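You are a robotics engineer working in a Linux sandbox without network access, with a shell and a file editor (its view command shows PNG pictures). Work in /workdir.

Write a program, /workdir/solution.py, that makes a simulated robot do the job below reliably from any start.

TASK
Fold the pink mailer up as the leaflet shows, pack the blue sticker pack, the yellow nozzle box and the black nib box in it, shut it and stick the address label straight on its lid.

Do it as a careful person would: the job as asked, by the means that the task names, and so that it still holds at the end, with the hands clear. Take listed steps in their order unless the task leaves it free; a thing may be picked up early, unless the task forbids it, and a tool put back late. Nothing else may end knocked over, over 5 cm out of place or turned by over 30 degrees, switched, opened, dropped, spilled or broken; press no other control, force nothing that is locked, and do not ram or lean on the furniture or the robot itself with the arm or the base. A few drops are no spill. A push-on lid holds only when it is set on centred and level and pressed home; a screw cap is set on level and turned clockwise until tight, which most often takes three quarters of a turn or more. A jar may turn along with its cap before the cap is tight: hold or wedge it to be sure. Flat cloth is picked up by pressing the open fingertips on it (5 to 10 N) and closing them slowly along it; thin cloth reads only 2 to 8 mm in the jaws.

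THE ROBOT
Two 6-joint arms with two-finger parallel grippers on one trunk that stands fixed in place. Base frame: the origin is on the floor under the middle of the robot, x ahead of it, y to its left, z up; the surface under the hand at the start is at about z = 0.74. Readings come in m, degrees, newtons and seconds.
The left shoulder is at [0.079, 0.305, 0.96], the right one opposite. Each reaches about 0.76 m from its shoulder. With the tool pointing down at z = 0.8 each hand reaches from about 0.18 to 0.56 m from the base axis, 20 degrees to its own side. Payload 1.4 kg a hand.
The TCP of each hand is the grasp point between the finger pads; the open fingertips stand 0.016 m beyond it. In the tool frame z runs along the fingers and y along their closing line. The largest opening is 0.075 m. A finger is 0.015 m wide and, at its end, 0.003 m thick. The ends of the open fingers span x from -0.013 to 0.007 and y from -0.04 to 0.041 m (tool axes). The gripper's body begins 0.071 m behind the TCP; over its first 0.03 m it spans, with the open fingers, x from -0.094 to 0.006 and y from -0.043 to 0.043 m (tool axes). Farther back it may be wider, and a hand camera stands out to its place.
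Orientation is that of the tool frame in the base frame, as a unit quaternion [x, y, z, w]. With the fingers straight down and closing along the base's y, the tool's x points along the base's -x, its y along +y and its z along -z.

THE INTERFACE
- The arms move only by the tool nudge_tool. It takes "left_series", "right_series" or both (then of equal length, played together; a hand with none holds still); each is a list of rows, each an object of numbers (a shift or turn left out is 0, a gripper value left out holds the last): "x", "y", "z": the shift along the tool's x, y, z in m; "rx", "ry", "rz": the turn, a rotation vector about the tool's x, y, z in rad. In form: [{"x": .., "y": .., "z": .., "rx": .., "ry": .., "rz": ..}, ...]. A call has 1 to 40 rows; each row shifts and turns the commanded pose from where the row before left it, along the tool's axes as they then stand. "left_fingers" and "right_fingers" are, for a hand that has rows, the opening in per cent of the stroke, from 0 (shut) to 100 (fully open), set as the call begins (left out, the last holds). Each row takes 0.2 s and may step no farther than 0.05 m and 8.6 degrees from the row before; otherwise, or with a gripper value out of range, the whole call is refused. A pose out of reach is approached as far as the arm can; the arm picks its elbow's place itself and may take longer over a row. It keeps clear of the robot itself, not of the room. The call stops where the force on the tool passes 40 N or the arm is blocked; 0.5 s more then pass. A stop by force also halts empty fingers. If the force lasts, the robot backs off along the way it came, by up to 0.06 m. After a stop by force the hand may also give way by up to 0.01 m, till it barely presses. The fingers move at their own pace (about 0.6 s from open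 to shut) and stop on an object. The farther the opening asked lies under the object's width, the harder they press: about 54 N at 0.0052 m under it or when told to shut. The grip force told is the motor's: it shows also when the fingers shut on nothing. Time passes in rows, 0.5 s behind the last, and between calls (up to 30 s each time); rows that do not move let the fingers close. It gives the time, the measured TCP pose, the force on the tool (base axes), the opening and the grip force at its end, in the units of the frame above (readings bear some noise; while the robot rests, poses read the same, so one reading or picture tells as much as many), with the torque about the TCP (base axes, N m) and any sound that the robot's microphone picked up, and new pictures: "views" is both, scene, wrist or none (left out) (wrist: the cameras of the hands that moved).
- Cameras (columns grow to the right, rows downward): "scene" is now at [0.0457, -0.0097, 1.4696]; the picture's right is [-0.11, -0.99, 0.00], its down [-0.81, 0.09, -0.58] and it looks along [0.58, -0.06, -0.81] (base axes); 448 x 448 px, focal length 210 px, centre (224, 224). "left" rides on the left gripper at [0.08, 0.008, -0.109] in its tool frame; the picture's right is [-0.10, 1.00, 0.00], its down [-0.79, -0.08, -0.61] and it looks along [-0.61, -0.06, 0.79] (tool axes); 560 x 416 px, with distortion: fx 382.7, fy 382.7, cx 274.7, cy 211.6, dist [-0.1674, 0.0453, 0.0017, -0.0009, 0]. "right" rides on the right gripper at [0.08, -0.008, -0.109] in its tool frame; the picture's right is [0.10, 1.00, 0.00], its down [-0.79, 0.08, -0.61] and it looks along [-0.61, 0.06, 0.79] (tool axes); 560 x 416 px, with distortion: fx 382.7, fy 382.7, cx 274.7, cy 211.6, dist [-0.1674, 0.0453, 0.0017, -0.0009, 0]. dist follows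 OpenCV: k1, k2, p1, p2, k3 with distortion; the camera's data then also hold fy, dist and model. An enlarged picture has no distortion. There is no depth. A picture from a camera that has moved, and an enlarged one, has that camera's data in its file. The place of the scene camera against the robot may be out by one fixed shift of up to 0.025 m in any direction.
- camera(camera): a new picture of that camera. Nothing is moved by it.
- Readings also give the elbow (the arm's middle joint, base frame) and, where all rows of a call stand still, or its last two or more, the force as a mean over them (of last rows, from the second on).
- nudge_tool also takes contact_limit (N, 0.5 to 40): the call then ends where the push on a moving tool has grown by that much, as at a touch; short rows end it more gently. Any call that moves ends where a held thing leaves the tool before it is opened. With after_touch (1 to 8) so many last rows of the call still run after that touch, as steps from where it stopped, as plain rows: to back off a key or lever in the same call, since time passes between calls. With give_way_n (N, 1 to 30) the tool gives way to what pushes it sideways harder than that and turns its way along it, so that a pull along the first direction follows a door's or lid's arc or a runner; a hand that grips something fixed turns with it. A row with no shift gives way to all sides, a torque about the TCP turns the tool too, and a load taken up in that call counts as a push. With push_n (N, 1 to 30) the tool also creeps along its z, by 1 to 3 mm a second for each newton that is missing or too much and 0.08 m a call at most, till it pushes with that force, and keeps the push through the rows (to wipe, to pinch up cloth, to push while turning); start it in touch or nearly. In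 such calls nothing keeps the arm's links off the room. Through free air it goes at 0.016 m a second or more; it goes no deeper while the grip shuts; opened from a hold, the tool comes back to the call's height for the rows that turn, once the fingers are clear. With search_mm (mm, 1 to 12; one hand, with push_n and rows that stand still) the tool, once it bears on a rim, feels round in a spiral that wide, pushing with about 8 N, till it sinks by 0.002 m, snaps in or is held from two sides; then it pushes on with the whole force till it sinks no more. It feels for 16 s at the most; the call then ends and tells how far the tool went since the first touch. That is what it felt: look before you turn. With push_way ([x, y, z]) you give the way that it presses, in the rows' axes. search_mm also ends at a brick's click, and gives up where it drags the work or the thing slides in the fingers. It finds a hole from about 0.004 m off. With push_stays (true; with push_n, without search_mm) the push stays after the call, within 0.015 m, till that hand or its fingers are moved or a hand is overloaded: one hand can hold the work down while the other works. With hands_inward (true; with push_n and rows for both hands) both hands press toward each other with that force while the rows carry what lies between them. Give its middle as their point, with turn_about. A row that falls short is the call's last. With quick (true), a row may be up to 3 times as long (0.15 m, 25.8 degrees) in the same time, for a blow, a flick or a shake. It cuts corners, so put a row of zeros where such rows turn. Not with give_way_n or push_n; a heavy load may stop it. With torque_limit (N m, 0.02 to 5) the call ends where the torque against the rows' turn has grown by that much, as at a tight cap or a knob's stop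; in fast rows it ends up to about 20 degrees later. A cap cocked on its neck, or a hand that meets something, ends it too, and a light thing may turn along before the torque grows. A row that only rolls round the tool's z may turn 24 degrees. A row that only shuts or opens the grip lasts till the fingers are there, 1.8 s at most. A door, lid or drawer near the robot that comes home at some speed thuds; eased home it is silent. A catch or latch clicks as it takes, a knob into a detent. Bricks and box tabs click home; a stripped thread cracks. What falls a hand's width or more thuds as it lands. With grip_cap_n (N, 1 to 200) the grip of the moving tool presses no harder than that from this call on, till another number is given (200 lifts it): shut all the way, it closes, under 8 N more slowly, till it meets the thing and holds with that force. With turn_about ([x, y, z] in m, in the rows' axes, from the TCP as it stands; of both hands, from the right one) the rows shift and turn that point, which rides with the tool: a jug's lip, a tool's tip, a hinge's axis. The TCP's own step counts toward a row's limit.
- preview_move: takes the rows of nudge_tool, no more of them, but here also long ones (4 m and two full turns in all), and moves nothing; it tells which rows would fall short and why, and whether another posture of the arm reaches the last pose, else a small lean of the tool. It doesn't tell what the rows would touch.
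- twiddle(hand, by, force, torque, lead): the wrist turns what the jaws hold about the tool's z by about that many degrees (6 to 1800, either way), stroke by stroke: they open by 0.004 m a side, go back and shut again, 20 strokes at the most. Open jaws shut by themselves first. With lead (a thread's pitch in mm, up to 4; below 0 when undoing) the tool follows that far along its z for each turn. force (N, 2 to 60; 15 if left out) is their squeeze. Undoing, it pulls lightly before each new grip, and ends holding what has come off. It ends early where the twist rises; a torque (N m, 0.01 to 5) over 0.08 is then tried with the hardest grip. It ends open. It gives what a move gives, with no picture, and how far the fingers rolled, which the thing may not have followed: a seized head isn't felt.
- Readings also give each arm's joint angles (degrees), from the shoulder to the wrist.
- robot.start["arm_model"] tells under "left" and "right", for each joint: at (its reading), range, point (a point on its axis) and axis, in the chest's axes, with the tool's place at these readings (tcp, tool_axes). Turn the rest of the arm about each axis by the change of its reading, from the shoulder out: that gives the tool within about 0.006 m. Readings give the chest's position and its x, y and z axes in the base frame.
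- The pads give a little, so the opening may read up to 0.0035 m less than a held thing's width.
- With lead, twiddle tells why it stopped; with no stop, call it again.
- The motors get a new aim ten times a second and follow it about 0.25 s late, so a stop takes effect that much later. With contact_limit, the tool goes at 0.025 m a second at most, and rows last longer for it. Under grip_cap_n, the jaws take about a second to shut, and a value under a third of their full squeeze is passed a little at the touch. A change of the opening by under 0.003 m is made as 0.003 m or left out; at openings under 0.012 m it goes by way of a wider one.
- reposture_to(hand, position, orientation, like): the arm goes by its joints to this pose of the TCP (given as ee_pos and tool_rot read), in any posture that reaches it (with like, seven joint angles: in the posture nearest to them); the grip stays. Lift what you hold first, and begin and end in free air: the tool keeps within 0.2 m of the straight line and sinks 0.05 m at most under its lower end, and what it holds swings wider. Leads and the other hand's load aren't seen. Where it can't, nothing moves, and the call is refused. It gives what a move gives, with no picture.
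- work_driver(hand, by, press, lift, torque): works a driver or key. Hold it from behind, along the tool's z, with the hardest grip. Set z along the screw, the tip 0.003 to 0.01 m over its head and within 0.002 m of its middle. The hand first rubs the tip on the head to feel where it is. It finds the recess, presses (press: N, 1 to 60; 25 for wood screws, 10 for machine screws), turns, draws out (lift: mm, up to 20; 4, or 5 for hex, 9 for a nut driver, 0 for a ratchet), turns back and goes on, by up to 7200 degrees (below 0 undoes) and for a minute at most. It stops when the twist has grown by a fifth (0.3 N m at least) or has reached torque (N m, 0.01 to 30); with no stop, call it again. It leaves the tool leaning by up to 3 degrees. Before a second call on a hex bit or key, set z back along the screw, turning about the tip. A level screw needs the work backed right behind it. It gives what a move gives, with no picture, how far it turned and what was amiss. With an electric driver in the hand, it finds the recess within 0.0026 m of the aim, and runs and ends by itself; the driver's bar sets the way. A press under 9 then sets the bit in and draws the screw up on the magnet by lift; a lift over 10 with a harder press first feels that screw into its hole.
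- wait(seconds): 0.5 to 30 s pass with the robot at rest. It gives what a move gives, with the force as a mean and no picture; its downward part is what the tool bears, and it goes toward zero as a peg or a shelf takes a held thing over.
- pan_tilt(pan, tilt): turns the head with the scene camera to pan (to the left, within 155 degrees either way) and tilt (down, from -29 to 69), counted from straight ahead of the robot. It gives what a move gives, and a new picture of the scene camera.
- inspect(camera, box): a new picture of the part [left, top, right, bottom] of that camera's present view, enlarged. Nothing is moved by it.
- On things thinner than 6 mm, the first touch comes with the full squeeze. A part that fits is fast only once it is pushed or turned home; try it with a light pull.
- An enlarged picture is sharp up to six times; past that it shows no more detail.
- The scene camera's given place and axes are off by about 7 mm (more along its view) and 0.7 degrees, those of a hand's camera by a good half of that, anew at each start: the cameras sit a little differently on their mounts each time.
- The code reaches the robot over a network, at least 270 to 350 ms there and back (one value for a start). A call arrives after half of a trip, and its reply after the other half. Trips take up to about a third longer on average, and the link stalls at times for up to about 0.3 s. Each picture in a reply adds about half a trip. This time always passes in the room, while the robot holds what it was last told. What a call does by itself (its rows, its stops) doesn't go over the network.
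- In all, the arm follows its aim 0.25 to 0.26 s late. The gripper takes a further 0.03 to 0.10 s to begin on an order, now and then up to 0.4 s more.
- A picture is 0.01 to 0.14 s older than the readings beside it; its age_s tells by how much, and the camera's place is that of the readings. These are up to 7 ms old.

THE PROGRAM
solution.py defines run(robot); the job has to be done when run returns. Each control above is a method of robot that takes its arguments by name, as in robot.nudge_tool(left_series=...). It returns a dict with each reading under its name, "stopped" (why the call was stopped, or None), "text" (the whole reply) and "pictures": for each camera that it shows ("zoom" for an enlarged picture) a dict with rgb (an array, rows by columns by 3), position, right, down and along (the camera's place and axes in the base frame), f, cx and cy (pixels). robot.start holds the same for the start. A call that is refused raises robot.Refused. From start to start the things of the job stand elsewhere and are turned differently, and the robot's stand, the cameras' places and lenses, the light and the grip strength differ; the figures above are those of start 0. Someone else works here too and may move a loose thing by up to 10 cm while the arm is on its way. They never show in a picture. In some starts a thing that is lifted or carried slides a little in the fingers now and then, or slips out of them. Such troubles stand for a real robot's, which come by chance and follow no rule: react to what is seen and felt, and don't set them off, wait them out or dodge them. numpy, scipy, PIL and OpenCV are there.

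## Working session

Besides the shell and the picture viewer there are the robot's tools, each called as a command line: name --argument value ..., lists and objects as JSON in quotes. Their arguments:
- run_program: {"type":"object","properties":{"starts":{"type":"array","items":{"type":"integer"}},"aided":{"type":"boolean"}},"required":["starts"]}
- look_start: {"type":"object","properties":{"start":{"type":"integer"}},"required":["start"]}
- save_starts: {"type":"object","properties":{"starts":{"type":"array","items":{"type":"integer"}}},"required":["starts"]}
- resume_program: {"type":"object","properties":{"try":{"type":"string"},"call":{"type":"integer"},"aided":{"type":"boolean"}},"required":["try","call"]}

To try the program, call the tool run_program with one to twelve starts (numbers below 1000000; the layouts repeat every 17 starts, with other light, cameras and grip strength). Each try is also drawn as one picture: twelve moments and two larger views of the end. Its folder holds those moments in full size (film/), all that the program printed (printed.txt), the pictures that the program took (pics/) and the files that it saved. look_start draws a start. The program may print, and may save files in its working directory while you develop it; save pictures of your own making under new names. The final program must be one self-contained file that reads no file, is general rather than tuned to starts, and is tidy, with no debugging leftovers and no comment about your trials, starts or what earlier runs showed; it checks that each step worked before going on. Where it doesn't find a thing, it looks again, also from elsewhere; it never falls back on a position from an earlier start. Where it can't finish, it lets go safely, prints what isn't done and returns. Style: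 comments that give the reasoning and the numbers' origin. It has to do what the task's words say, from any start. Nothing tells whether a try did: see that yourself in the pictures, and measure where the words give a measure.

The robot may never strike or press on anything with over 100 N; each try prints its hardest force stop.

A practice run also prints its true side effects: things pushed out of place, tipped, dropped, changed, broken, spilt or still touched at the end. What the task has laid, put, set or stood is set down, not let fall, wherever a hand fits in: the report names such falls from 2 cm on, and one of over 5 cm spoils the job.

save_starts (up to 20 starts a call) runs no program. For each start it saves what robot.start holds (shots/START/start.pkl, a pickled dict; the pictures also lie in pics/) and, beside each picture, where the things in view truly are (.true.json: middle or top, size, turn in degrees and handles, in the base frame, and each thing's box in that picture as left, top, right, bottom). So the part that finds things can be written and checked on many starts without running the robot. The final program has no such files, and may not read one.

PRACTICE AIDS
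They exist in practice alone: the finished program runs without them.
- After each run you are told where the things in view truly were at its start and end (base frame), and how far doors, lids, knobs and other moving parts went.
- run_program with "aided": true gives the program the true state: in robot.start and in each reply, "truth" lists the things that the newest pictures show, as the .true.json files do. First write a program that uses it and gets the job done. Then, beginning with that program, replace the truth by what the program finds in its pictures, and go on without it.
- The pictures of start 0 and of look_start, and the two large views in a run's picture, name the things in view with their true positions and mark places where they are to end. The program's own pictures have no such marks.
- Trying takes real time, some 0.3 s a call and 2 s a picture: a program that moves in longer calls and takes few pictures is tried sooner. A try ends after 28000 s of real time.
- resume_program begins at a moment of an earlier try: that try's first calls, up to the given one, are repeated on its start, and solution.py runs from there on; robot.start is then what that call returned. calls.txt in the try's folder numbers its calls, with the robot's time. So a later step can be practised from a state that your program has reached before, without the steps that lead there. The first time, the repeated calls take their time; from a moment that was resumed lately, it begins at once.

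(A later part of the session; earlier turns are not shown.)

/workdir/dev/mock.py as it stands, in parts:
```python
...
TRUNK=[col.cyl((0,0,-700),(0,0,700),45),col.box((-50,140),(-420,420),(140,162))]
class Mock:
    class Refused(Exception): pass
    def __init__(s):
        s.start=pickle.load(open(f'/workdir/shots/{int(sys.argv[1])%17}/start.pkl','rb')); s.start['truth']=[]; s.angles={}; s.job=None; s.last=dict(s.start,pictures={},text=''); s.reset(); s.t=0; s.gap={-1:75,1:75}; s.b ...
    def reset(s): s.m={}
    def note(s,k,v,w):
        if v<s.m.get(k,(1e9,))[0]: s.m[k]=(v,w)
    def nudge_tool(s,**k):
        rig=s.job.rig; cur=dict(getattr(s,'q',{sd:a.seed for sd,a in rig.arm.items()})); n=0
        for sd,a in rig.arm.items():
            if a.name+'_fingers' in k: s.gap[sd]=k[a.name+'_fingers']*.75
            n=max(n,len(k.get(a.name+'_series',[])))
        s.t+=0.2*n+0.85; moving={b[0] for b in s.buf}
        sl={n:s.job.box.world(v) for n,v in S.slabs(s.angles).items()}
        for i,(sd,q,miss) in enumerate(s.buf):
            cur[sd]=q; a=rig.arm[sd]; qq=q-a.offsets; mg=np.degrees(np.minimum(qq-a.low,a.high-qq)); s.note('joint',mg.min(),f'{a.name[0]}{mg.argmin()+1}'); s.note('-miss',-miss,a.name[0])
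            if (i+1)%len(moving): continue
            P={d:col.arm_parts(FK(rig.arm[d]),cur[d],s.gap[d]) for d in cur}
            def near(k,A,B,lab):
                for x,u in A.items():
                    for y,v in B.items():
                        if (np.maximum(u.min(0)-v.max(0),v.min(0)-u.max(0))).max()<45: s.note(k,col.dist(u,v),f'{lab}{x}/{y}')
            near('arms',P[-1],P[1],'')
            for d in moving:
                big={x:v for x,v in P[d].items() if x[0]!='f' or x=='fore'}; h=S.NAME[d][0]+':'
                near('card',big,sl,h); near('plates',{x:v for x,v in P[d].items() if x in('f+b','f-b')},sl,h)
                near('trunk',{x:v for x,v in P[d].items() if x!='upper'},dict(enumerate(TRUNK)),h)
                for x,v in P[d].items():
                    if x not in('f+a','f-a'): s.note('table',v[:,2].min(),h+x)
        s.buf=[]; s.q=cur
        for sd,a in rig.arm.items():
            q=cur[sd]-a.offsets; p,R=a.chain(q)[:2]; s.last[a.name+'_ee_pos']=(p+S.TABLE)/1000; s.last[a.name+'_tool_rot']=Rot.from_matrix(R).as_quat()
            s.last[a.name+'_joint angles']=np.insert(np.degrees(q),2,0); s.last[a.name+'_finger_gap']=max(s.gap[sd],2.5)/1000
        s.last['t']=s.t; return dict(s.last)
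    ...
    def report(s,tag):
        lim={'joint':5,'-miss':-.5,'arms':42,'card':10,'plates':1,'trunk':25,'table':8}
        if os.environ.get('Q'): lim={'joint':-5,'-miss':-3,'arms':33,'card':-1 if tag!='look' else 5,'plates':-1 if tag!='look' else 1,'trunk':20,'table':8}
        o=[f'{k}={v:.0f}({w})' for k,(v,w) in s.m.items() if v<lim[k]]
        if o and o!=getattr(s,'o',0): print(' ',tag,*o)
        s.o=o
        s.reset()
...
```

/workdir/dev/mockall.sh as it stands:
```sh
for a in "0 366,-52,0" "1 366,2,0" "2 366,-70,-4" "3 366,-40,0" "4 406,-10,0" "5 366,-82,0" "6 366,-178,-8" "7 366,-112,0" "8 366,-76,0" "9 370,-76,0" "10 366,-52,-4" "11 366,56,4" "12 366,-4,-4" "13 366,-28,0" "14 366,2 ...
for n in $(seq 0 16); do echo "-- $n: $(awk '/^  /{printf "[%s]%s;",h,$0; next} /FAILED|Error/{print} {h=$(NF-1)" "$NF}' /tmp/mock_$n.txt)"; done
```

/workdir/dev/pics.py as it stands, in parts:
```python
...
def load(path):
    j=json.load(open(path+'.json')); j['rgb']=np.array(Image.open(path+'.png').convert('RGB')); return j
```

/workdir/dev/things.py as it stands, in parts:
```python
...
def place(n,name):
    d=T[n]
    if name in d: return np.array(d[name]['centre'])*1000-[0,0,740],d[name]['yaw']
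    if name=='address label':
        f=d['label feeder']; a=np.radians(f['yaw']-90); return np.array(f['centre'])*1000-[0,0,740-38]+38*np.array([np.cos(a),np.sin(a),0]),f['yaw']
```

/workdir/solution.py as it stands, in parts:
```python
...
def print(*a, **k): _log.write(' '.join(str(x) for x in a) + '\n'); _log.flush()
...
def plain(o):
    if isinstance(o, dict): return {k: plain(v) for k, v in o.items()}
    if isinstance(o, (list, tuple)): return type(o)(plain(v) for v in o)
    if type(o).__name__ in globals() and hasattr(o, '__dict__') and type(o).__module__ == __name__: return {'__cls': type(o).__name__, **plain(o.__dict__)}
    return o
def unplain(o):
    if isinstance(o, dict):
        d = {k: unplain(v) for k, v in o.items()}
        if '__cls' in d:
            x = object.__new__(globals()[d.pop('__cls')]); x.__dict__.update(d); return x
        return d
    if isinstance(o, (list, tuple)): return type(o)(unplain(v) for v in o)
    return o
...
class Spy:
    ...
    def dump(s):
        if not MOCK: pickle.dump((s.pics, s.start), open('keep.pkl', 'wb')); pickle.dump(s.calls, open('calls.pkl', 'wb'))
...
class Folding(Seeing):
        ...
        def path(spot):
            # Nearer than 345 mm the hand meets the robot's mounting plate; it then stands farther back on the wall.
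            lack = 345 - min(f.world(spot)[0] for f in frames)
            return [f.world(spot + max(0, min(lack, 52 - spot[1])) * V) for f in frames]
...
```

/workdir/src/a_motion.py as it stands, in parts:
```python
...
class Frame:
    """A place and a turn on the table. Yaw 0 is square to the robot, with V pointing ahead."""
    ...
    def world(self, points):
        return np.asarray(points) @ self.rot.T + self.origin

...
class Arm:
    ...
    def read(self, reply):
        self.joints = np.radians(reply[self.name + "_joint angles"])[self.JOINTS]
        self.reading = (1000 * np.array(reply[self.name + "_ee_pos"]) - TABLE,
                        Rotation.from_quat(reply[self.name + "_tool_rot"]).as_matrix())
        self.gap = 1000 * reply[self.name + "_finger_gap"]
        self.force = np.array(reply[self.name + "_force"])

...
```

```bash
cd /workdir && cat dev/col.py; cat dev/things.py; cat dev/cs.py; sed -n 1,200p dev/dbg.py
```

```text
# offline collision model: convex point sets per link
import numpy as np
from scipy.spatial import ConvexHull
def cyl(a,b,r,n=10):
    a=np.array(a,float);b=np.array(b,float);d=b-a;d/=np.linalg.norm(d)
    e=np.cross(d,[0.3,0.5,0.81]);e/=np.linalg.norm(e);f=np.cross(d,e);t=np.arange(n)*2*np.pi/n
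    c=r*(np.cos(t)[:,None]*e+np.sin(t)[:,None]*f); return np.r_[a+c,b+c]
def box(x,y,z): return np.array([(a,b,c) for a in x for b in y for c in z],float)
def hand_parts(gap):
    P={}
    for s,n in((1,'f+'),(-1,'f-')):
        g=gap/2
        P[n+'a']=np.array([(x,s*y,z) for x,t,z in[(6,2,16),(-5,2,16),(6,6,-12),(-32,4,-12)] for y in(g,g+t)],float)
        P[n+'b']=np.array([(x,s*y,z) for x,t,z in[(6,6,-12),(-32,4,-12),(6,21,-50),(-70,12,-42),(-94,10,-52),(6,26,-72),(-94,26,-72)] for y in(g,g+t)],float)
    P['plate']=box((-94,6),(-44,44),(-71,-92))
    P['motor']=cyl((-44.5,0,-92),(-44.5,0,-135),30)
    P['cam']=box((72,106),(-22,22),(-138,-103)); P['stalk']=cyl((-20,0,-124),(85,0,-120),5,6)
    return P
def arm_parts(arm,q,gap):
    p,R,P,A=arm.fk(q,True); out={k:p*1000+v@R.T for k,v in hand_parts(gap).items()}
    P=P*1000; z=R[:,2]; c5=p*1000+R@np.array([-44.5,0,-166]); a5=(P[4]-c5); a5/=np.linalg.norm(a5)
    out['m6']=cyl(c5+32*z,c5-30*z,31)
    out['m5']=cyl(c5+30*a5,c5+92*a5,31)
    out['l4']=np.r_[cyl(c5+35*a5,c5+75*a5,28),cyl(P[3]-32*A[3],P[3]+32*A[3],32)]
    out['fore']=cyl(P[3],P[2]+(P[3]-P[2])*0.15,38)
    out['upper']=cyl(P[1],P[2],42)
    return out
def dist(A,B,it=40):
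    """distance between convex hulls (Frank-Wolfe/Gilbert), 0 if they meet"""
    x=A.mean(0)-B.mean(0); lo=-1e9
    for _ in range(it):
        n=np.linalg.norm(x)
        if n<0.3: return 0.
        s=A[np.argmin(A@x)]-B[np.argmax(B@x)]; lo=max(lo,s@x/n)
        if n-lo<0.5 or lo>60: break
        d=s-x; x=x+d*min(1,-(x@d)/(d@d))
    return max(lo,0.)
import pickle,glob,json,numpy as np
# true start places of the things, from any start of each layout
T={}
for n in range(17):
    d={}
    for f in glob.glob(f'/workdir/shots/{n}/pics/*.true.json'):
        for t in json.load(open(f))['things']: d[t['name']]=t
    T[n]=d
def place(n,name):
    d=T[n]
    if name in d: return np.array(d[name]['centre'])*1000-[0,0,740],d[name]['yaw']
    if name=='address label':
        f=d['label feeder']; a=np.radians(f['yaw']-90); return np.array(f['centre'])*1000-[0,0,740-38]+38*np.array([np.cos(a),np.sin(a),0]),f['yaw']
import pickle,sys,os,numpy as np
os.environ['MOCK']='0'; sys.path.insert(0,'/workdir'); sys.path.insert(0,'/workdir/dev')
from solution import *
import col
start=pickle.load(open('shots/0/start.pkl','rb')); L=Arm(start,LEFT); R=Arm(start,RIGHT)
class FK:
    def __init__(s,a): s.a=a
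    def fk(s,q,full): p,R,P,A=s.a.chain(q); return p/1000,R,P/1000,A
def clear(A,B):
    b=(99,'')
    for x,u in A.items():
        for y,v in B.items():
            if (np.maximum(u.min(0)-v.max(0),v.min(0)-u.max(0))).max()<60: b=min(b,(col.dist(u,v),x+'/'+y))
    return b
for by in (0,-30):
  box=Frame(410,by,0); Ls=[]
  for skew in (0,16):
    rot=turn(Z,.77*skew)@tool(-U,(-V,35))
    for v,lean,gap in ((-22,35,0),(-70,35,16)):
        rot=turn(Z,.77*skew)@tool(-U,(-V,lean)); q,m=L.solve(box.pose(vec(18+aside(skew),v,85),rot,ZERO,finger(rot,-V,gap)),L.home); Ls.append(col.arm_parts(FK(L),q,gap))
  res=[]
  for cam in (0,-25,25):
    for a in (25,35,45):
        for b in (8,16,24):
            rot=tool(turn(Z,cam)@U,(U,a),(V,b)); q,m=R.solve(box.pose(vec(80,45,74),rot),R.home,2)
            if m>1: continue
            P=col.arm_parts(FK(R),q,0); c=[clear(l,P) for l in Ls]; res.append((round(min(c)[0]),cam,a,b,min(c)[1],[round(x[0]) for x in c],np.degrees(q[3:]).round()))
  for r in sorted(res,key=lambda r:-r[0])[:6]: print(by,r)


# ---------------- development only ----------------
import os, pickle, builtins, sys
from PIL import Image
sys.path.insert(0, '/workdir/dev'); import things
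np.set_printoptions(precision=1, suppress=True, linewidth=200)
MOCK = os.environ.get('MOCK')
START = int(MOCK) if MOCK else int(os.getcwd().split('start')[-1].split('_')[0])
VAR = START // 17
_log = sys.stdout if MOCK else open('log.txt', 'w')
def print(*a, **k): _log.write(' '.join(str(x) for x in a) + '\n'); _log.flush()
PRIOR = {LEFT: ([0, -.65, .65, -2.1, 1.7, -4.35], [-8, -7, -2.2]), RIGHT: ([.2, -1.1, .7, -2.05, 1.8, 0], [-8.3, 2.5, -3.7])}
SH = {'left ': 'L', 'right ': 'R', 'front ': 'f', 'back ': 'b', 'outer wall': 'o', 'inner wall': 'i', 'wall top': 't', 'lid wing': 'w', 'tuck flap': 'tuck', 'wall': 'W', 'ear': 'e'}
def thing(r, n):
    for t in r.get('truth', []):
        if t['name'] == n: return t
GAUGE = [Frame(0, 0, 90)]
def truth_frame(r):
    t = thing(r, 'pink mailer')
    return Frame(*GAUGE[0].world(vec(*t['centre']) * 1000)[:2], t['yaw'] + GAUGE[0].yaw) if t else None
def plain(o):
    if isinstance(o, dict): return {k: plain(v) for k, v in o.items()}
    if isinstance(o, (list, tuple)): return type(o)(plain(v) for v in o)
    if type(o).__name__ in globals() and hasattr(o, '__dict__') and type(o).__module__ == __name__: return {'__cls': type(o).__name__, **plain(o.__dict__)}
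    return o
def unplain(o):
    if isinstance(o, dict):
        d = {k: unplain(v) for k, v in o.items()}
        if '__cls' in d:
            x = object.__new__(globals()[d.pop('__cls')]); x.__dict__.update(d); return x
        return d
    if isinstance(o, (list, tuple)): return type(o)(unplain(v) for v in o)
    return o
KEY = {'front wall': 'front', 'back wall': 'back', 'lid': 'lid', 'tuck flap': 'tuck'}
for _s, _n in NAME.items():
    for _a, _b in (('outer wall', 'outer'), ('inner wall', 'inner'), ('wall top', 'top'), ('lid wing', 'wing'), ('front ear', 'front ear'), ('back ear', 'back ear')): KEY[_n + ' ' + _a] = (_b, _s)
class Spy:
    """wraps the robot: counts calls, logs odd replies, keeps pictures"""
    def __init__(s, robot): s.r = robot; s.start = robot.start; s.Refused = robot.Refused; s.n = s.nb = 0; s.pics = []; s.calls = []; s.last = robot.start; s.rig = None; s.ang = {}; s.tag = ''
    def __getattr__(s, name):
        def f(**k):
            if os.environ.get('HASH'): open(os.environ['HASH'], 'a').write(name + ' ' + str({a: np.round([list(x.values()) for x in b], 5).tolist() if 'series' in a else b for a, b in sorted(k.items())}) + '\n')
            r = getattr(s.r, name)(**k); s.n += 1; s.last = {**s.last, **r}
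            if not MOCK: s.calls.append(dict(n=s.n, name=name, k=k, r={a: b for a, b in r.items() if a not in ('pictures', 'arm_model')}))
            for l in r['text'].split('\n'):
                if l.strip() and not l.startswith(('left_', 'right_', 'chest', 'head', 't:', 'left joints', 'right joints')) and 'stops so far' not in l and name not in ('inspect', 'camera', 'preview_move', 'pan_tilt'): s.bad(l)
            for key, p in r.get('pictures', {}).items():
                if not MOCK:
                    s.pics.append(dict(n=s.n, key=key, pic=p, tag=s.tag, r={a: b for a, b in s.last.items() if a not in ('pictures', 'arm_model')}))
            return r
        return f
    def bad(s, l):
        s.nb += 1
        if s.nb < 40: print('  !!', s.n, l.replace('hand out of reach, approached as far as the arm can', 'short').replace('(the readings are from after the stop); the commanded pose is now the measured one', '')[:130])
        if s.nb == 60: raise Failed('too many odd replies')
    def dump(s):
        if not MOCK: pickle.dump((s.pics, s.start), open('keep.pkl', 'wb')); pickle.dump(s.calls, open('calls.pkl', 'wb'))
class Dbg:
    def setup(s, spy):
        s.spy = spy; s.prev = {}; s.k = 0; s.mock_in = set()
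    def use_prior(s):
        for side, a in s.rig.arm.items():
            a.offsets = np.radians(PRIOR[side][0]); a.shift = vec(*PRIOR[side][1]); a.rebase()
    def set_gauge(s):
        s.gauge = GAUGE[0]
        if MOCK or not truth_frame(s.spy.last): return
        f = truth_frame(s.spy.last); dy = s.box.yaw - f.yaw; s.gauge = GAUGE[0] = Frame(*(s.box.origin - turn(Z, dy) @ f.origin)[:2], 90 + dy)
        print('gauge', s.box.origin - f.origin, round(dy, 1), 'scene', s.scene_error[:3], np.degrees(s.scene_error[3:]))
    def relocate(s):
        f = truth_frame(s.spy.last)
        if f and not MOCK: s.box = f
    def st(s, tag, *sides):
        if MOCK: s.spy.r.report(tag); return
        a = {}
        for t in s.spy.last.get('truth', []):
            if 'now' in t:
                k = t['name'][12:]
                for x, y in SH.items(): k = k.replace(x, y)
                a[k] = t['now']
        o = ' '.join(f'{k}={v:.0f}' for k, v in sorted(a.items()) if abs(v - s.prev.get(k, 0)) > 1.4); s.prev.update({k: v for k, v in a.items() if abs(v - s.prev.get(k, 0)) > 1.4})
        f = truth_frame(s.spy.last); t = thing(s.spy.last, 'pink mailer')
        if f:
            d = s.box.local(f.origin); y = f.yaw - s.box.yaw
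            if np.linalg.norm(d) > 1.5 or abs(y) > 1 or t['tilt'] > 1: o += f" |{d[0]:.0f},{d[1]:.0f} y{y:.0f} t{t['tilt']}"
        hs = []
        for side in sides:
            arm = s.rig.arm[side]; p = s.box.local(arm.here(arm.aim.point).place); F = s.box.rot.T @ arm.force
            hs.append(f"{NAME[side][0]}({p[0]:.0f},{p[1]:.0f},{p[2]:.1f})F({F[0]:.0f},{F[1]:.0f},{F[2]:.0f})g{arm.gap:.0f}")
        print(f'[{s.spy.n}] {tag}'.replace('array','').replace(' ',''), *hs, o)
    def hint(s, angles):
        if MOCK: s.spy.r.angles.update(angles); s.spy.r.job = s
    def save(s, view, tag, mailer=None):
        im = np.ascontiguousarray(view.rgb.astype(np.uint8)); s.k += 1
        if mailer:
            for p in mailer.edges(view)[2][::2]: im[int(p[1] + .5), int(p[0] + .5)] = (0, 0, 255)
        Image.fromarray(im).save('v_%02d_%s.png' % (s.k, tag))
    def seen(s, m, share, creases, view):
        s.save(view, 'look', m); f = truth_frame(s.spy.last); T = {KEY[t['name'][12:]]: t['now'] for t in s.spy.last.get('truth', []) if 'now' in t}
        moved = s.box.local(m.box.origin)[:2]; old = s.box; s.box = m.box; s.st('look'); s.box = old
        nm = lambda k: k if isinstance(k, str) else k[0] + 'LR'[k[1] > 0]
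        print(f'    seen {m.box.origin[:2].round()} y{m.box.yaw:.1f} moved {moved.round()} share {share:.2f}', *[f"{nm(k)}:{m.angles.get(k, 0):.0f}" for k in creases],
              *[f"!{nm(k)}:{m.angles.get(k, 0):.0f}/{a:.0f}" for k, a in T.items() if abs(m.angles.get(k, 0) - a) > 10])
    def found(s, name, frame, score):
        if MOCK: return
        t = thing(s.spy.last, name); e = ''
        if t and score > 0.25: e = f"err {frame.local(GAUGE[0].world(vec(*t['centre']) * 1000))[:2]} {wrap(t['yaw'] + GAUGE[0].yaw - 90 * (name != 'address label') - frame.yaw, 180):.1f}"
        print(f'    [{s.spy.n}] {name[:4]} {frame.origin[:2].round()} {frame.yaw:.0f} s{score:.2f}', e)
    def goods(s, *names):
        if MOCK or not s.spy.start.get('truth'): return
        s.spy.camera(camera='scene')
        for n in names:
            t = thing(s.spy.last, n)
            if t: print('   ', n, s.box.local(GAUGE[0].world(vec(*t['centre']) * 1000 - TABLE)), round(wrap(t['yaw'] + GAUGE[0].yaw - s.box.yaw, 180), 1), t['tilt'])
    def mark(s, name):
        """store the state for resume_program"""
        if MOCK: pickle.dumps(unplain(plain(s.rig.arm)) and plain((s.box, s.rig.arm))); return
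        d = {k: v for k, v in s.__dict__.items() if k not in ('rig', 'spy', 'robot', 'eyes', 'scene0')}
        e = {k: v for k, v in s.eyes.__dict__.items() if k not in ('rig', 'robot')} if hasattr(s, 'eyes') else {}
        os.makedirs('/workdir/state', exist_ok=True)
        pickle.dump(plain((d, s.rig.arm, e, s.spy.n, name)), open('/workdir/state/%d_%.1f.pkl' % (START, s.spy.last['t']), 'wb'))
        print(f'== {name}: call {s.spy.n} t={s.spy.last["t"]:.0f}'); s.spy.dump()
    def restore(s):
        t = s.spy.start['t']
        if MOCK or t < 1: return None
        c = [(abs(float(f.split('_')[1][:-4]) - t), -os.path.getmtime('/workdir/state/' + f), f) for f in os.listdir('/workdir/state') if f.startswith('%d_' % START)]
        d, arms, e, n, name = unplain(pickle.load(open('/workdir/state/' + min(c)[2], 'rb')))
        s.__dict__.update(d); s.rig.arm.update(arms); s.spy.n = n; s.rig.take(s.spy.start)
        GAUGE[0] = s.gauge
        print('resumed after', name, min(c)[0]); return name
```

```bash
cd /workdir && python3 - <<'E'
p='dev/mock.py'; s=open(p).read()
s=s.replace("class Mock:\n","""import things
_c,_y=things.place(int(sys.argv[1])%17,'address label'); _F=S.Frame(_c[0],_c[1],_y+90)
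OBST={'feeder':_F.world(col.box((-60,60),(-21,97),(0,75))),'label':_F.world(col.box((-30,30),(-45,45),(74,76)))}
class Mock:
""")
s=s.replace("s.note('-miss',-miss,a.name[0])","s.note('-miss',-miss,a.name[0]); s.note('elbow',np.degrees(qq[2]),a.name[0])")
s=s.replace("near('card',big,sl,h);","near('card',big,sl,h); near('feed',P[d],OBST,h);")
s=s.replace("lim={'joint':5,","lim={'elbow':50,'feed':20,'joint':5,")
s=s.replace("lim={'joint':-5,","lim={'elbow':42,'feed':14,'joint':-5,")
s=s.replace("        o=[f'{k}={v:.0f}({w})'","        if os.environ.get('ONLY'): lim={k:(v if k in os.environ['ONLY'] else -1e9) for k,v in lim.items()}\n        o=[f'{k}={v:.0f}({w})'")
open(p,'w').write(s)
E
(time ONLY=elbow,feed python3 dev/mock.py 8 363,-3,1.7) 2>&1 | cut -c1-150 > /tmp/m8.txt & (ONLY=elbow,feed python3 dev/mock.py 6 388,-171,1.3) 2>&1 | cut -c1-150 > /tmp/m6.txt; wait; cat /tmp/m8.txt /tmp/m6.txt
```

```text
find the things
lay the blank out
station (array([ 200., -650.]), array([1000.,  650.])) [363.  -3.   0.] 1.7
longer 0.0 0.0
fold the front wall
fold the left front ear
fold the right front ear
fold the left back ear
fold the right back ear
raise the left side
  hop feed=16(l:f+b/label)
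  touch feed=0(l:f+b/label)
  top feed=19(l:f+b/label)
  before feed=0(l:f+b/label)
  60 feed=4(l:f+b/feeder)
raise the right side
lock the side walls
pack the goods
fold the right wing
fold the left wing
fold the tuck
shut the lid
    lid 90.0 46 90.0 [  0.   25.9 234.3] [  0.   28.1 234.3]
  ready elbow=22(l)
  ((-59, 112, 18, 5), array([-0.,  0.,  0.])) elbow=44(l)
  taken over elbow=42(l)
  released elbow=22(l)
stick the label on
   soft [ -0.  -21.9  86.8] -21.882917236212553 86.8298245314679 2.5 [-0.9  0.1  0.7] 0.1
   hard [ -0.  -21.9  86.8] 2.5 [-0.9  0.1  0.7] 0.1
  peeled feed=0(l:f-a/label)
see that the lid has stayed shut
time 662

real	0m17.477s
user	0m17.126s
sys	0m0.055s
find the things
lay the blank out
station (array([ 200., -650.]), array([1000.,  650.])) [ 388. -171.    0.] 1.3
longer 0.0 0.0
  look elbow=41(l)
fold the front wall
  hop elbow=44(l)
  hold elbow=47(l)
  look elbow=35(l)
fold the left front ear
fold the right front ear
fold the left back ear
  hop elbow=27(l)
  touch elbow=13(l)
  22 elbow=19(l)
  top elbow=30(l)
  78 elbow=42(l)
  128 elbow=14(l)
  flat elbow=15(l)
  rest elbow=19(l)
  look elbow=39(l)
fold the right back ear
  hop elbow=49(l)
  look elbow=45(l)
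raise the left side
  touch feed=10(l:f+b/feeder)
  22 feed=13(l:f+b/feeder)
  before feed=11(l:f+b/feeder)
  60 feed=14(l:plate/feeder)
raise the right side
lock the side walls
  ear held elbow=26(l)
  ear held elbow=26(l)
  swung elbow=36(l)
pack the goods
fold the right wing
fold the left wing
fold the tuck
shut the lid
    lid 90.0 46 90.0 [  0.   25.9 234.3] [  0.   28.1 234.3]
  ready elbow=5(l)
  ((-59, 112, 18, 5), array([0., 0., 0.])) elbow=38(l)
  ((-51, 103, 13, 5), array([0., 0., 0.])) elbow=39(l)
  taken over elbow=37(l)
  released elbow=13(l)
stick the label on
   soft [ -0.  -21.9  86.8] -21.882917236212553 86.8298245314679 2.5 [-1.1  0.3 -0.7] 0.0
   hard [ -0.  -21.9  86.8] 2.5 [-1.1  0.3 -0.7] 0.0
  peeled feed=0(l:f-a/label)
see that the lid has stayed shut
time 677
```

```bash
cd /workdir && cat > dev/stn.py <<'E'
import os,sys,pickle,glob
os.environ['MOCK']='0'; sys.path.insert(0,'/workdir'); sys.path.insert(0,'/workdir/dev')
import solution as S, numpy as np
best={}
for f in sorted(glob.glob('/workdir/state/*.pkl'),key=os.path.getmtime):
    n,t=os.path.basename(f)[:-4].split('_'); 
    if not 20<float(t)<45: continue
    try: d,arms,e,c,name=S.unplain(pickle.load(open(f,'rb')))
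    except Exception as ex: continue
    if name=='find the things' and 'table' in d and len(d['places'])==4: best[int(n)%17]=(int(n),d)
pickle.dump(S.plain(best),open('/workdir/dev/stn.pkl','wb'))
for k in sorted(best):
    n,d=best[k]; print(k,n,d['table'][0],{a[:4]:(*b.origin[:2].round().tolist(),round(b.yaw)) for a,b in d['places'].items()})
E
python3 dev/stn.py; ls runs | awk -F start '{print $2%17, $0}' | grep -E "^(3|13) "
```

```text
0 255 [ 212. -660.] {'addr': (432.0, 334.0, -13), 'blue': (450.0, -452.0, 164), 'yell': (426.0, -534.0, 164), 'blac': (472.0, -370.0, 164)}
1 35 [ 180. -556.] {'blue': (308.0, -330.0, 69), 'yell': (388.0, -361.0, 69), 'blac': (228.0, -298.0, 70), 'addr': (402.0, 442.0, 13)}
2 257 [ 184. -700.] {'addr': (316.0, 292.0, 17), 'blue': (432.0, -474.0, 0), 'yell': (432.0, -390.0, 0), 'blac': (430.0, -556.0, 1)}
4 21 [ 308. -588.] {'blue': (512.0, -379.0, 17), 'yell': (488.0, -298.0, 17), 'blac': (536.0, -460.0, 17), 'addr': (533.0, 373.0, 5)}
5 226 [ 212. -704.] {'addr': (354.0, 292.0, 12), 'blue': (561.0, -520.0, 66), 'yell': (640.0, -555.0, 66), 'blac': (483.0, -485.0, 66)}
6 261 [ 180. -748.] {'addr': (339.0, 210.0, -13), 'blue': (390.0, -517.0, 98), 'yell': (306.0, -530.0, 99), 'blac': (474.0, -505.0, 99)}
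8 263 [ 272. -664.] {'addr': (484.0, 298.0, 2), 'blue': (484.0, -462.0, 150), 'yell': (441.0, -536.0, 149), 'blac': (526.0, -390.0, 150)}
9 60 [ 196. -636.] {'blue': (510.0, -452.0, 79), 'yell': (594.0, -468.0, 79), 'blac': (427.0, -436.0, 79), 'addr': (355.0, 336.0, -15)}
10 27 [ 220. -596.] {'blue': (416.0, -386.0, 126), 'yell': (346.0, -435.0, 126), 'blac': (484.0, -337.0, 126), 'addr': (464.0, 356.0, -33)}
11 249 [ 216. -552.] {'addr': (477.0, 409.0, 29), 'blue': (366.0, -363.0, 14), 'yell': (347.0, -281.0, 14), 'blac': (386.0, -444.0, 14)}
12 250 [ 216. -608.] {'addr': (478.0, 380.0, -27), 'blue': (422.0, -399.0, 175), 'yell': (430.0, -314.0, 175), 'blac': (414.0, -483.0, 175)}
14 218 [ 264. -604.] {'addr': (482.0, 404.0, -27), 'blue': (545.0, -408.0, 62), 'yell': (470.0, -368.0, 62), 'blac': (620.0, -447.0, 62)}
15 253 [ 216. -688.] {'addr': (371.0, 288.0, 25), 'blue': (460.0, -500.0, 131), 'yell': (526.0, -444.0, 131), 'blac': (395.0, -554.0, 131)}
16 271 [ 210. -752.] {'addr': (445.0, 236.0, 8), 'blue': (508.0, -558.0, 142), 'yell': (561.0, -493.0, 142), 'blac': (454.0, -624.0, 142)}
3 054_start173
3 072_start241
```

```bash
cd /workdir && cat src/h_lid.py src/g_pack.py; grep -n "==\|!!\|FAILED" runs/068_start23/log.txt | cut -c1-160; for d in runs/07[3-8]*; do [ -f $d/calls.pkl ] && python3 - $d <<'E'
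import pickle,sys
c=pickle.load(open(sys.argv[1]+'/calls.pkl','rb'))
o=[]
for x in c:
    r=x['r']
    for h in ('left','right'):
        k=h+'_joint angles'
        if k in r and r[k][3]<40 and h+'_series' in x['k']: o.append(f"{x['n']}{h[0]}:{r[k][3]:.0f}"+('!' if r.get('stopped') else '')+('s' if 'out of reach' in r['text'] else '')+f"/F{sum(f*f for f in r[h+'_force'])**.5:.0f}")
print(sys.argv[1],*o)
E
done
```

```text
HINGE = vec(0, 64, 72.5)                # the lid's crease, once the back wall stands


def lid_point(opening, tuck=0.0, along=0.0):
    """The point `along` the tuck from its crease, with the lid `opening` degrees open and the tuck bent by `tuck`."""
    return HINGE + 125 * vec(0, -cos(opening), sin(opening)) + along * vec(0, -cos(opening - tuck), sin(opening - tuck))


class Shutting(Packing):
    """Steps 6 and 7 of the leaflet."""

    def beside_lid(self, side, place, back=0.0, point=TIP):
        """The hand reaches in from the side, under the tuck, with a finger before and behind the lid."""
        rot = tool(side * U, (side * U, 58))
        return self.at(vec(*place) - back * rot[:, 2], rot, ZERO, point)

    def fold_wing(self, side):
        out, gap = side * U, 46
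        rot, crease = tool(out, (out, 58)), vec(side * 92.5, 64, 150)
        point, hold = finger(rot, -V, gap), self.beside_lid(-side, (-side * 62, 64, 187))
        outside = self.beside_lid(-side, (-side * 62, 64, 187), 60)
        self.rig.go({side: self.beside_lid(side, (side * 180, 82, 185), 0, point), -side: outside},
                    gaps={side: gap, -side: 50})
        self.rig.go({side: self.beside_lid(side, (side * 125, 82, 150), 0, point), -side: hold}, 25)
        self.rig.grip(-side, 0, grip_cap_n=60)
        self.st('lid held', side, -side) #dbg
        angles = range(-15, 166, 15)
        pushes = [np.clip(a / 10, 0, 4) * (-sin(a) * out - cos(a) * V) for a in angles]
        arc = [self.at(crease + 36 * (cos(a) * out - sin(a) * V), rot, push, point) for a, push in zip(angles, pushes)]
        # The hand on the lid pushes back, so that the light box stays where it is.
        braced = [hold.moved(force=self.box.rot @ (-0.7 * push - 8 * Z)) for push in pushes]
        for part in (slice(0, 5), slice(5, 9), slice(9, 13)):
            self.rig.go({side: arc[part], -side: braced[part]}, 12)
            self.st('swept', side, -side) #dbg
        self.rig.go({side: self.at(crease - 36 * out - 2 * V, rot), -side: hold}, 5, {side: 0}, hold=8, grip_cap_n=20)
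        self.st('clamped', side, -side) #dbg
        self.rig.grip(side, 50)
        self.rig.move(side, self.beside_lid(side, (side * 62, 62, 215)), 15)
        self.rig.grip(-side, 50)
        self.angles["wing", side] = 95
        self.hint(self.angles) #dbg
        self.rig.go({side: self.beside_lid(side, (side * 120, 62, 220)), -side: outside}, 25)
        self.st('wing', side) #dbg

    def fold_tuck(self, side):
        """Bend the tuck in a pinch. Left resting at about 55 degrees, its springback will hold the lid shut."""
        self.rig.move(side, self.beside_lid(side, (side * 120, 64, 228)), gap=50)
        self.rig.move(side, self.beside_lid(side, (side * 45, 64, 225)), 25)
        self.rig.grip(side, 0, grip_cap_n=200)
        rot = tool(side * U, (side * U, 58))

        def bent(angle, force=8):
            # The push down the lid keeps the box from tipping or sliding.
            return self.at(side * 45 * U + lid_point(90, angle, 27.5), turn(U, angle) @ rot, -force * Z)
        self.rig.move(side, [bent(a) for a in range(0, 51, 10)])
        self.st('50', side) #dbg
        self.rig.move(side, [bent(a) for a in (60, 70, 78, 84)], hold=22)
        self.st('100', side) #dbg
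        self.rig.move(side, [bent(a) for a in (74, 64, 54)] + [bent(48, 0)])
        self.angles["tuck"] = 46
        self.hint(self.angles) #dbg
        self.rig.grip(side, 30)
        aim = self.rig.arm[side].aim
        self.rig.move(side, aim.moved(-75 * aim.rot[:, 2]), 20)
        self.st('tuck', side) #dbg

    def tuck_in(self, side):
        """One fingertip on the tuck swings the lid down and bends the tuck in past the front wall,
        while the other hand stands behind the box. The second finger then pushes the lid home."""
        out, gap, opening, tuck = side * U, 62, 180 - self.angles["back"] - self.angles["lid"], self.angles["tuck"]
        back, stop = tool(-out, (-out, 48), (V, 22)), vec(0, 68, 55)

        def pose(place, lean, force=ZERO, way=-V, gap=gap):
            rot = tool(out, (out, 32), (-V, lean))
            return self.at(place + lag, rot, force, finger(rot, way, gap))

        def on_tuck(angle, bend, lean, force=0.0, above=0.0):
            normal = vec(0, sin(angle - bend), cos(angle - bend))
            return pose(lid_point(angle, bend, 53) + (5 + above) * normal, lean, -force * normal)

        def miss():
            return self.box.local(self.rig.arm[side].aim.place) - lag - self.felt(side)
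        print("    lid", opening, tuck, self.angles["back"], lid_point(opening, tuck, 53), lid_point(91, 47, 53)) #dbg
        lag, aside = ZERO, self.at((-side * 165, 70, 130), tool(-out, (-out, 45)))
        self.rig.go({side: self.way_to(side, on_tuck(opening, tuck, 14, 0, 14), 262), -side: [aside] * 3},
                    gaps={side: gap, -side: 0}, hold=1)
        lag = 0.8 * miss()
        self.st('over', side) #dbg
        self.hint({'lid': 85}) #dbg
        # Each state is the lid's opening, the tuck's bend, the hand's lean and its push.
        states = ((80, 50, 14, 0.5), (68, 54, 16, 1), (55, 58, 22, 1.5), (44, 61, 24, 2), (38, 64, 24, 2))
        lowering = [on_tuck(a, max(bend, tuck), lean, force) for a, bend, lean, force in states if a < max(opening, 40)]
        self.rig.move(side, [on_tuck(opening, tuck, 14)] + lowering, 10, hold=1)
        self.st('lowered', side) #dbg
        self.hint({'lid': 54, 'tuck': 64}) #dbg
        behind = [self.at(stop + 18 * V + 25 * Z - 25 * out, back), self.at(stop + 8 * V, back)]
        self.rig.move(-side, behind + [self.at(stop + V, back)], 25, hold=1)
        self.st('ready', side, -side) #dbg
        self.hint({'lid': 75, 'tuck': 110}) #dbg
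        # Along this path (v, z, lean, push) the tuck is bent by over 107 degrees when its edge passes the front wall,
        # and at its end the second finger has brought that edge 15 mm down inside the wall.
        # After each part the aim is corrected by how far the fingertip lags and the box has slid.
        for way in ([(-76, 123, 24, 3.5), (-67, 118, 22, 4.5), (-59, 112, 18, 5)],
                    [(-51, 103, 13, 5)], [(-51, 99, 13, 5)], [(-51, 84, 16, 5)], [(-51, 80, 13, 5)]):
            self.rig.go({side: [pose(vec(0, v, z), lean, vec(0, force, -2)) for v, z, lean, force in way],
                         -side: [self.at(stop, back, (1.5 - force) * V) for *_, force in way]}, 6, hold=1)
            slid = (self.felt(-side) - stop) * (U + V)
            self.st((way[-1], miss() + slid), side, -side) #dbg
            lag = lag + (miss() + slid) * vec(0.7, 1.1, 0.8)
        self.hint({'lid': 90, 'tuck': 90}) #dbg
        self.box, lag = Frame(*self.box.world(slid)[:2], self.box.yaw), ZERO

        def on_lid(angle, lean, force):
            return pose(HINGE + 66 * vec(0, -cos(angle), sin(angle)) + 4 * Z, lean, -force * Z, V, OPEN)
        self.rig.go({side: on_lid(17, 9, 5), -side: self.at(stop + 2 * V, back)}, 6, {side: OPEN}, hold=2)
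        self.st('taken over', side, -side) #dbg
        self.rig.move(side, [on_lid(10, 6, 8), on_lid(0, 4, 12)], 5, hold=5)
        self.st('home', side, -side) #dbg
        self.rig.move(-side, [self.at(stop + 8 * V, back), self.at(stop + 18 * V + 25 * Z - 25 * out, back),
                              aside, self.at((-side * 250, 0, 180), tool(-V, (-out, 25)))])
        self.rig.move(side, [on_lid(0, 4, 0), on_lid(10, 4, 0), on_lid(10, 4, 0).moved(110 * Z)], 15)
        self.st('released', side) #dbg
        self.angles.update(lid=90.0, tuck=88.0)

    def press_lid(self, side):
        """Push home a lid whose tuck is already inside the front wall."""
        rot = tool(-V, (-V, 10))
        places = [HINGE + 90 * vec(0, -cos(a), sin(a)) + 3 * Z for a in (35, 20, 10, 0)]
        self.hop({side: self.at(places[0], rot)}, 170, {side: 30})
        self.rig.move(side, [self.at(place, rot, -force * Z) for place, force in zip(places, (0, 4, 8, 14))], 6, hold=5)
        self.rig.move(side, [self.at(places[-1], rot), self.at(places[-1] + 100 * Z, rot)], 15)

    def shut_lid(self):
        # With its tuck outside the front wall the lid springs back to about 55 degrees.
        (self.press_lid if self.angles["lid"] > 68 else self.tuck_in)(self.near())


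# Where each thing is to lie across the box. They end 8 mm apart, which leaves room
# for a fingertip, and clear of where the lid's wings come down.
BERTHS = {"blue sticker pack": -52, "yellow nozzle box": 6, "black nib box": 58}
LEAN = 24                               # leaning less, the hand's body meets the upright lid; more, the front wall


def way_up(thing):
    """Close to the robot the way up from a thing slants forward, past the robot's mounting plate."""
    return Z + np.clip((330 - thing.origin[0]) / 250, 0, 0.4) * U


class Packing(Folding):
    """Putting the goods into the open mailer."""

    def grasp_for(self, thing, base, width):
        """A pose that takes a thing across its width, or None if it is out of reach."""
        arm = self.rig.arm[RIGHT]
        # The hand leans along the thing: away from the mailer, or away from the robot where that is close.
        away = -V if thing.origin[0] > 280 else U
        for roll in (0, 5, -5):
            for camera in sorted((thing.rot[:, 1], -thing.rot[:, 1]), key=lambda way: -way @ away):
                height = base + 5 + abs(sin(roll)) * width / 2
                pose = Pose(thing.origin + 16 * camera + height * Z, turn(camera, roll) @ tool(camera, (camera, LEAN)))
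                # The hand's own camera may yet move the aim by some 12 mm, toward the robot's body too.
                way = [pose.moved(75 * way_up(thing)), pose.moved(28 * Z), pose.moved(-3 * Z), pose.moved(-12 * U)]
                # With the elbow bent by less than 35 degrees the forearm swings for seconds after a move.
                solved = (arm.solve(p, arm.home, 3) for p in way)
                easy = all(miss < 1 and joints[2] > np.radians(35) for joints, miss in solved)
                if easy and self.rig.reaches(RIGHT, way):
                    return pose
        return None

    def slide_thing(self, thing, base, size):
        """Slide a thing under both fingertips to where it can be taken: toward the shoulder, or away if too close."""
        arm = self.rig.arm[RIGHT]
        way = thing.rot[:, 0] * np.sign(thing.rot[:, 0] @ (arm.points[0] - thing.origin))
        way, rot, gap = (way, tool(way, (way, 38)), 36) if thing.origin[0] > 330 else (U, tool(-U, (U, 20)), 24)
        length = 42 + next((d for d in range(5, 85, 10)
                            if self.grasp_for(Frame(*(thing.origin + d * way)[:2], thing.yaw), base, size[1])), 85)
        top = Pose(thing.origin + (base + size[2]) * Z, rot, ZERO, TIP - 6 * np.sign(rot[2, 0]) * U)
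        self.rig.move(RIGHT, [top.moved(70 * way_up(thing)), top.moved(15 * Z)], gap=gap)
        self.rig.move(RIGHT, top.moved(force=-6 * Z), 5, hold=2)
        self.st('on top', RIGHT) #dbg
        top = top.moved((arm.here(top.point).place - top.place)[2] * Z)
        self.rig.move(RIGHT, [top.moved(d * way, 2 * way - 5 * Z) for d in (0, length)], 10)
        self.st('drawn', RIGHT) #dbg
        # It may have pushed a neighbour along. Going 30 mm back makes room for a finger between them.
        self.rig.move(RIGHT, [top.moved(d * way, -2 * way - 5 * Z) for d in (length, length - 30)], 10)
        self.st('back', RIGHT) #dbg
        end = arm.here(top.point)
        self.rig.move(RIGHT, [end.moved(force=-3 * Z), end, end.moved(50 * way_up(thing))], 15)
        if MOCK: self.places[[k for k, f in self.places.items() if f is thing][0]] = Frame(*(thing.origin + (length - 30) * way)[:2], thing.yaw) #dbg

    def take_up(self, name):
        """Close the right hand on a thing. Returns the hand's pose and its way up, or None if it holds nothing."""
        arm, size = self.rig.arm[RIGHT], GOODS[name]
        thing, base = self.find_thing(name)
        pose, up, wide = self.grasp_for(thing, base, size[1]), way_up(thing), min(OPEN, size[1] + 24)
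        if pose is None:
            return self.slide_thing(thing, base, size)
        self.rig.move(RIGHT, pose.moved(75 * up), gap=wide)
        self.rig.move(RIGHT, pose.moved(60 * up), 10, hold=3, views="wrist")
        seen, score = self.spot(*self.hand_views(), name.split()[0], size, base, thing, 25) if not MOCK else (thing, 1)
        self.found(name, seen, score) #dbg
        # With glare on it, the black box scores 0.3 to 0.5, and the fit strays along it toward its darker end.
        if score < 0.2:
            return None
        shift = thing.local(seen.origin) * (1, score > 0.7, 0)
        swing = turn(Z, seen.yaw - thing.yaw)
        pose = Pose(thing.world(shift) + swing @ (pose.place - thing.origin), swing @ pose.rot)
        # A finger that lands on top of something stays 16 mm too high.
        if self.rig.move(RIGHT, [pose.moved(28 * Z), pose], 12, hold=1) and arm.here().place[2] < pose.place[2] + 8:
            if abs(self.rig.grip(RIGHT, 0, hold=4, grip_cap_n=25) - size[1]) < 6 or MOCK:
                self.st('held', RIGHT) #dbg
                return pose, up
            self.rig.grip(RIGHT, wide, hold=2)
        self.st('missed', RIGHT) #dbg
        self.rig.move(RIGHT, [arm.aim.moved(25 * Z), arm.aim.moved(60 * up)], 25)
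        return None

    def carry_in(self, name):
        arm, width, u, taken = self.rig.arm[RIGHT], GOODS[name][1], BERTHS[name], self.take_up(name)
        if taken is None:
            return

        def held():
            return arm.gap > width - 6 or MOCK
        # A thing that turns in the fingers hangs 55 mm under them, so they cross the 74 mm wall at 140 mm.
        pose, up = taken
        gate = self.at((235, -35, 140), tool(-V, (-V, LEAN)))
        self.rig.move(RIGHT, [pose.moved(25 * Z), pose.moved(70 * up), gate], 35, hold=1)
        self.glance()
        # The outer finger thickens upward: near a side wall the hand leans inward to clear the wall's top.
        tilt, away = 10 * round(u / 55), 105 * Z
        place = self.at((u, -12, CARD + 5 + abs(sin(tilt)) * width / 2), tool(-V, (-V, LEAN), (-U, tilt)))
        if held():
            self.hop({RIGHT: place.moved(100 * Z)}, 140, hold=1)
            self.st('over', RIGHT) #dbg
        if held():
            self.rig.move(RIGHT, [place.moved(15 * Z), place.moved(-1 * Z)], 12, hold=1, contact_limit=18)
            self.st('down', RIGHT) #dbg
        if held() and arm.here().place[2] > place.place[2] + 22:
            # Something is in the way. Rather than let the thing fall, take it back to where it lay.
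            self.hop({RIGHT: gate}, 140)
            self.rig.move(RIGHT, pose.moved(70 * up), 35)
            self.rig.move(RIGHT, [pose.moved(25 * Z), pose], 12, contact_limit=18)
            away = 60 * up
        self.rig.grip(RIGHT, width + 6, hold=2)
        self.rig.move(RIGHT, [arm.aim.moved(25 * Z), arm.aim.moved(away)], 25)
        if MOCK: self.mock_in.add(name) #dbg

    def inside(self, name):
        """Whether a thing lies on the mailer's floor, by the last look at the mailer."""
        if MOCK: return name in self.mock_in #dbg
        thing, score = find_block(self.view, name.split()[0], GOODS[name], CARD, self.box.origin - (30, 85, 0),
                                  self.box.origin + (30, 85, 0), self.box.yaw + np.arange(-90, 90, 6), 2.0)
        self.found(name, thing, score) #dbg
        # Print on the other things scores up to 0.3.
        return score > 0.42 or (abs(self.box.local(self.places[name].origin)) < (100, 64, 1)).all()

    def pack(self):
        for name in GOODS:
            self.achieve(f"the {name} is not packed", lambda: self.inside(name), lambda: self.carry_in(name), tries=8)
9:== find the things: call 20 t=29
14:== lay the blank out: call 28 t=60
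30:== fold the front wall: call 49 t=129
37:== fold the left front ear: call 58 t=156
44:== fold the right front ear: call 67 t=182
49:  !! 74 stopped in row 6 (left hand): the force on the tool passed its limit at 40 N 
77:== fold the left back ear: call 119 t=311
90:== fold the right back ear: call 136 t=355
102:== raise the left side: call 153 t=403
114:== raise the right side: call 170 t=450
130:  !! 194 stopped in row 3 (left hand): the held thing left the tool; the commanded pose is now the measured one
143:  !! 209 stopped in row 3 (left hand): the held thing left the tool; the commanded pose is now the measured one
144:  !! 210 stopped in row 3 (left hand): the held thing left the tool; the commanded pose is now the measured one
151:  !! 218 stopped in row 3 (left hand): the held thing left the tool; the commanded pose is now the measured one
168:FAILED the tabs of the left wall do not lock
runs/073_start249 4r:37/F4 267l:38/F4 268l:40/F6 269l:40/F6 270l:40/F6 271l:40/F6 272l:40/F5 273l:38/F5
runs/073_start254 74l:22/F8 136l:16s/F2 139l:21/F6 140l:22/F3 141l:30/F5 142l:30/F4 146l:33/F6 149l:33/F1 150l:34/F1 151l:24/F5 154l:32/F2 157l:33/F1 158l:33/F1 159l:23/F6
runs/074_start253 279l:38/F10
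runs/074_start257
runs/076_start246
runs/076_start250
runs/077_start255 271l:32/F4 272l:31/F5 273l:31/F4 274l:31/F3 275l:31/F4 276l:31/F3 277l:31/F3
runs/077_start271 4l:36/F4 116l:38/F9 323l:28/F2 324l:31/F2 325l:31/F3 326l:31/F2 327l:31/F2 328l:31/F2 329l:24/F6
runs/078_start261 72l:17s/F3 73l:35/F0 77l:34/F11 78l:27!/F8 84l:27/F9 85l:40/F12 90l:33/F12 150l:22/F6 154l:24!/F4 155l:27/F8 156l:26/F7 157l:27/F7 158l:30/F9 159l:30/F11 165l:19/F6 169l:24!/F7 170l:24!/F7 185l:25/F5 189l:25!/F8 190l:24!/F16
runs/078_start263 21l:37/F3 22l:35/F7 354l:34/F3 355l:36/F5 356l:36/F5 357l:36/F5 358l:36/F4 359l:36/F3 360l:32/F3 372r:26/F2 378r:18/F2 380l:27/F7 381l:28/F4 387r:18/F2 389l:34/F4 395r:29/F2 397l:35/F2 398l:36/F3 404r:22/F4 406l:38/F1 412r:19/F2 414l:38/F2 415l:36/F4 421r:18/F4
```

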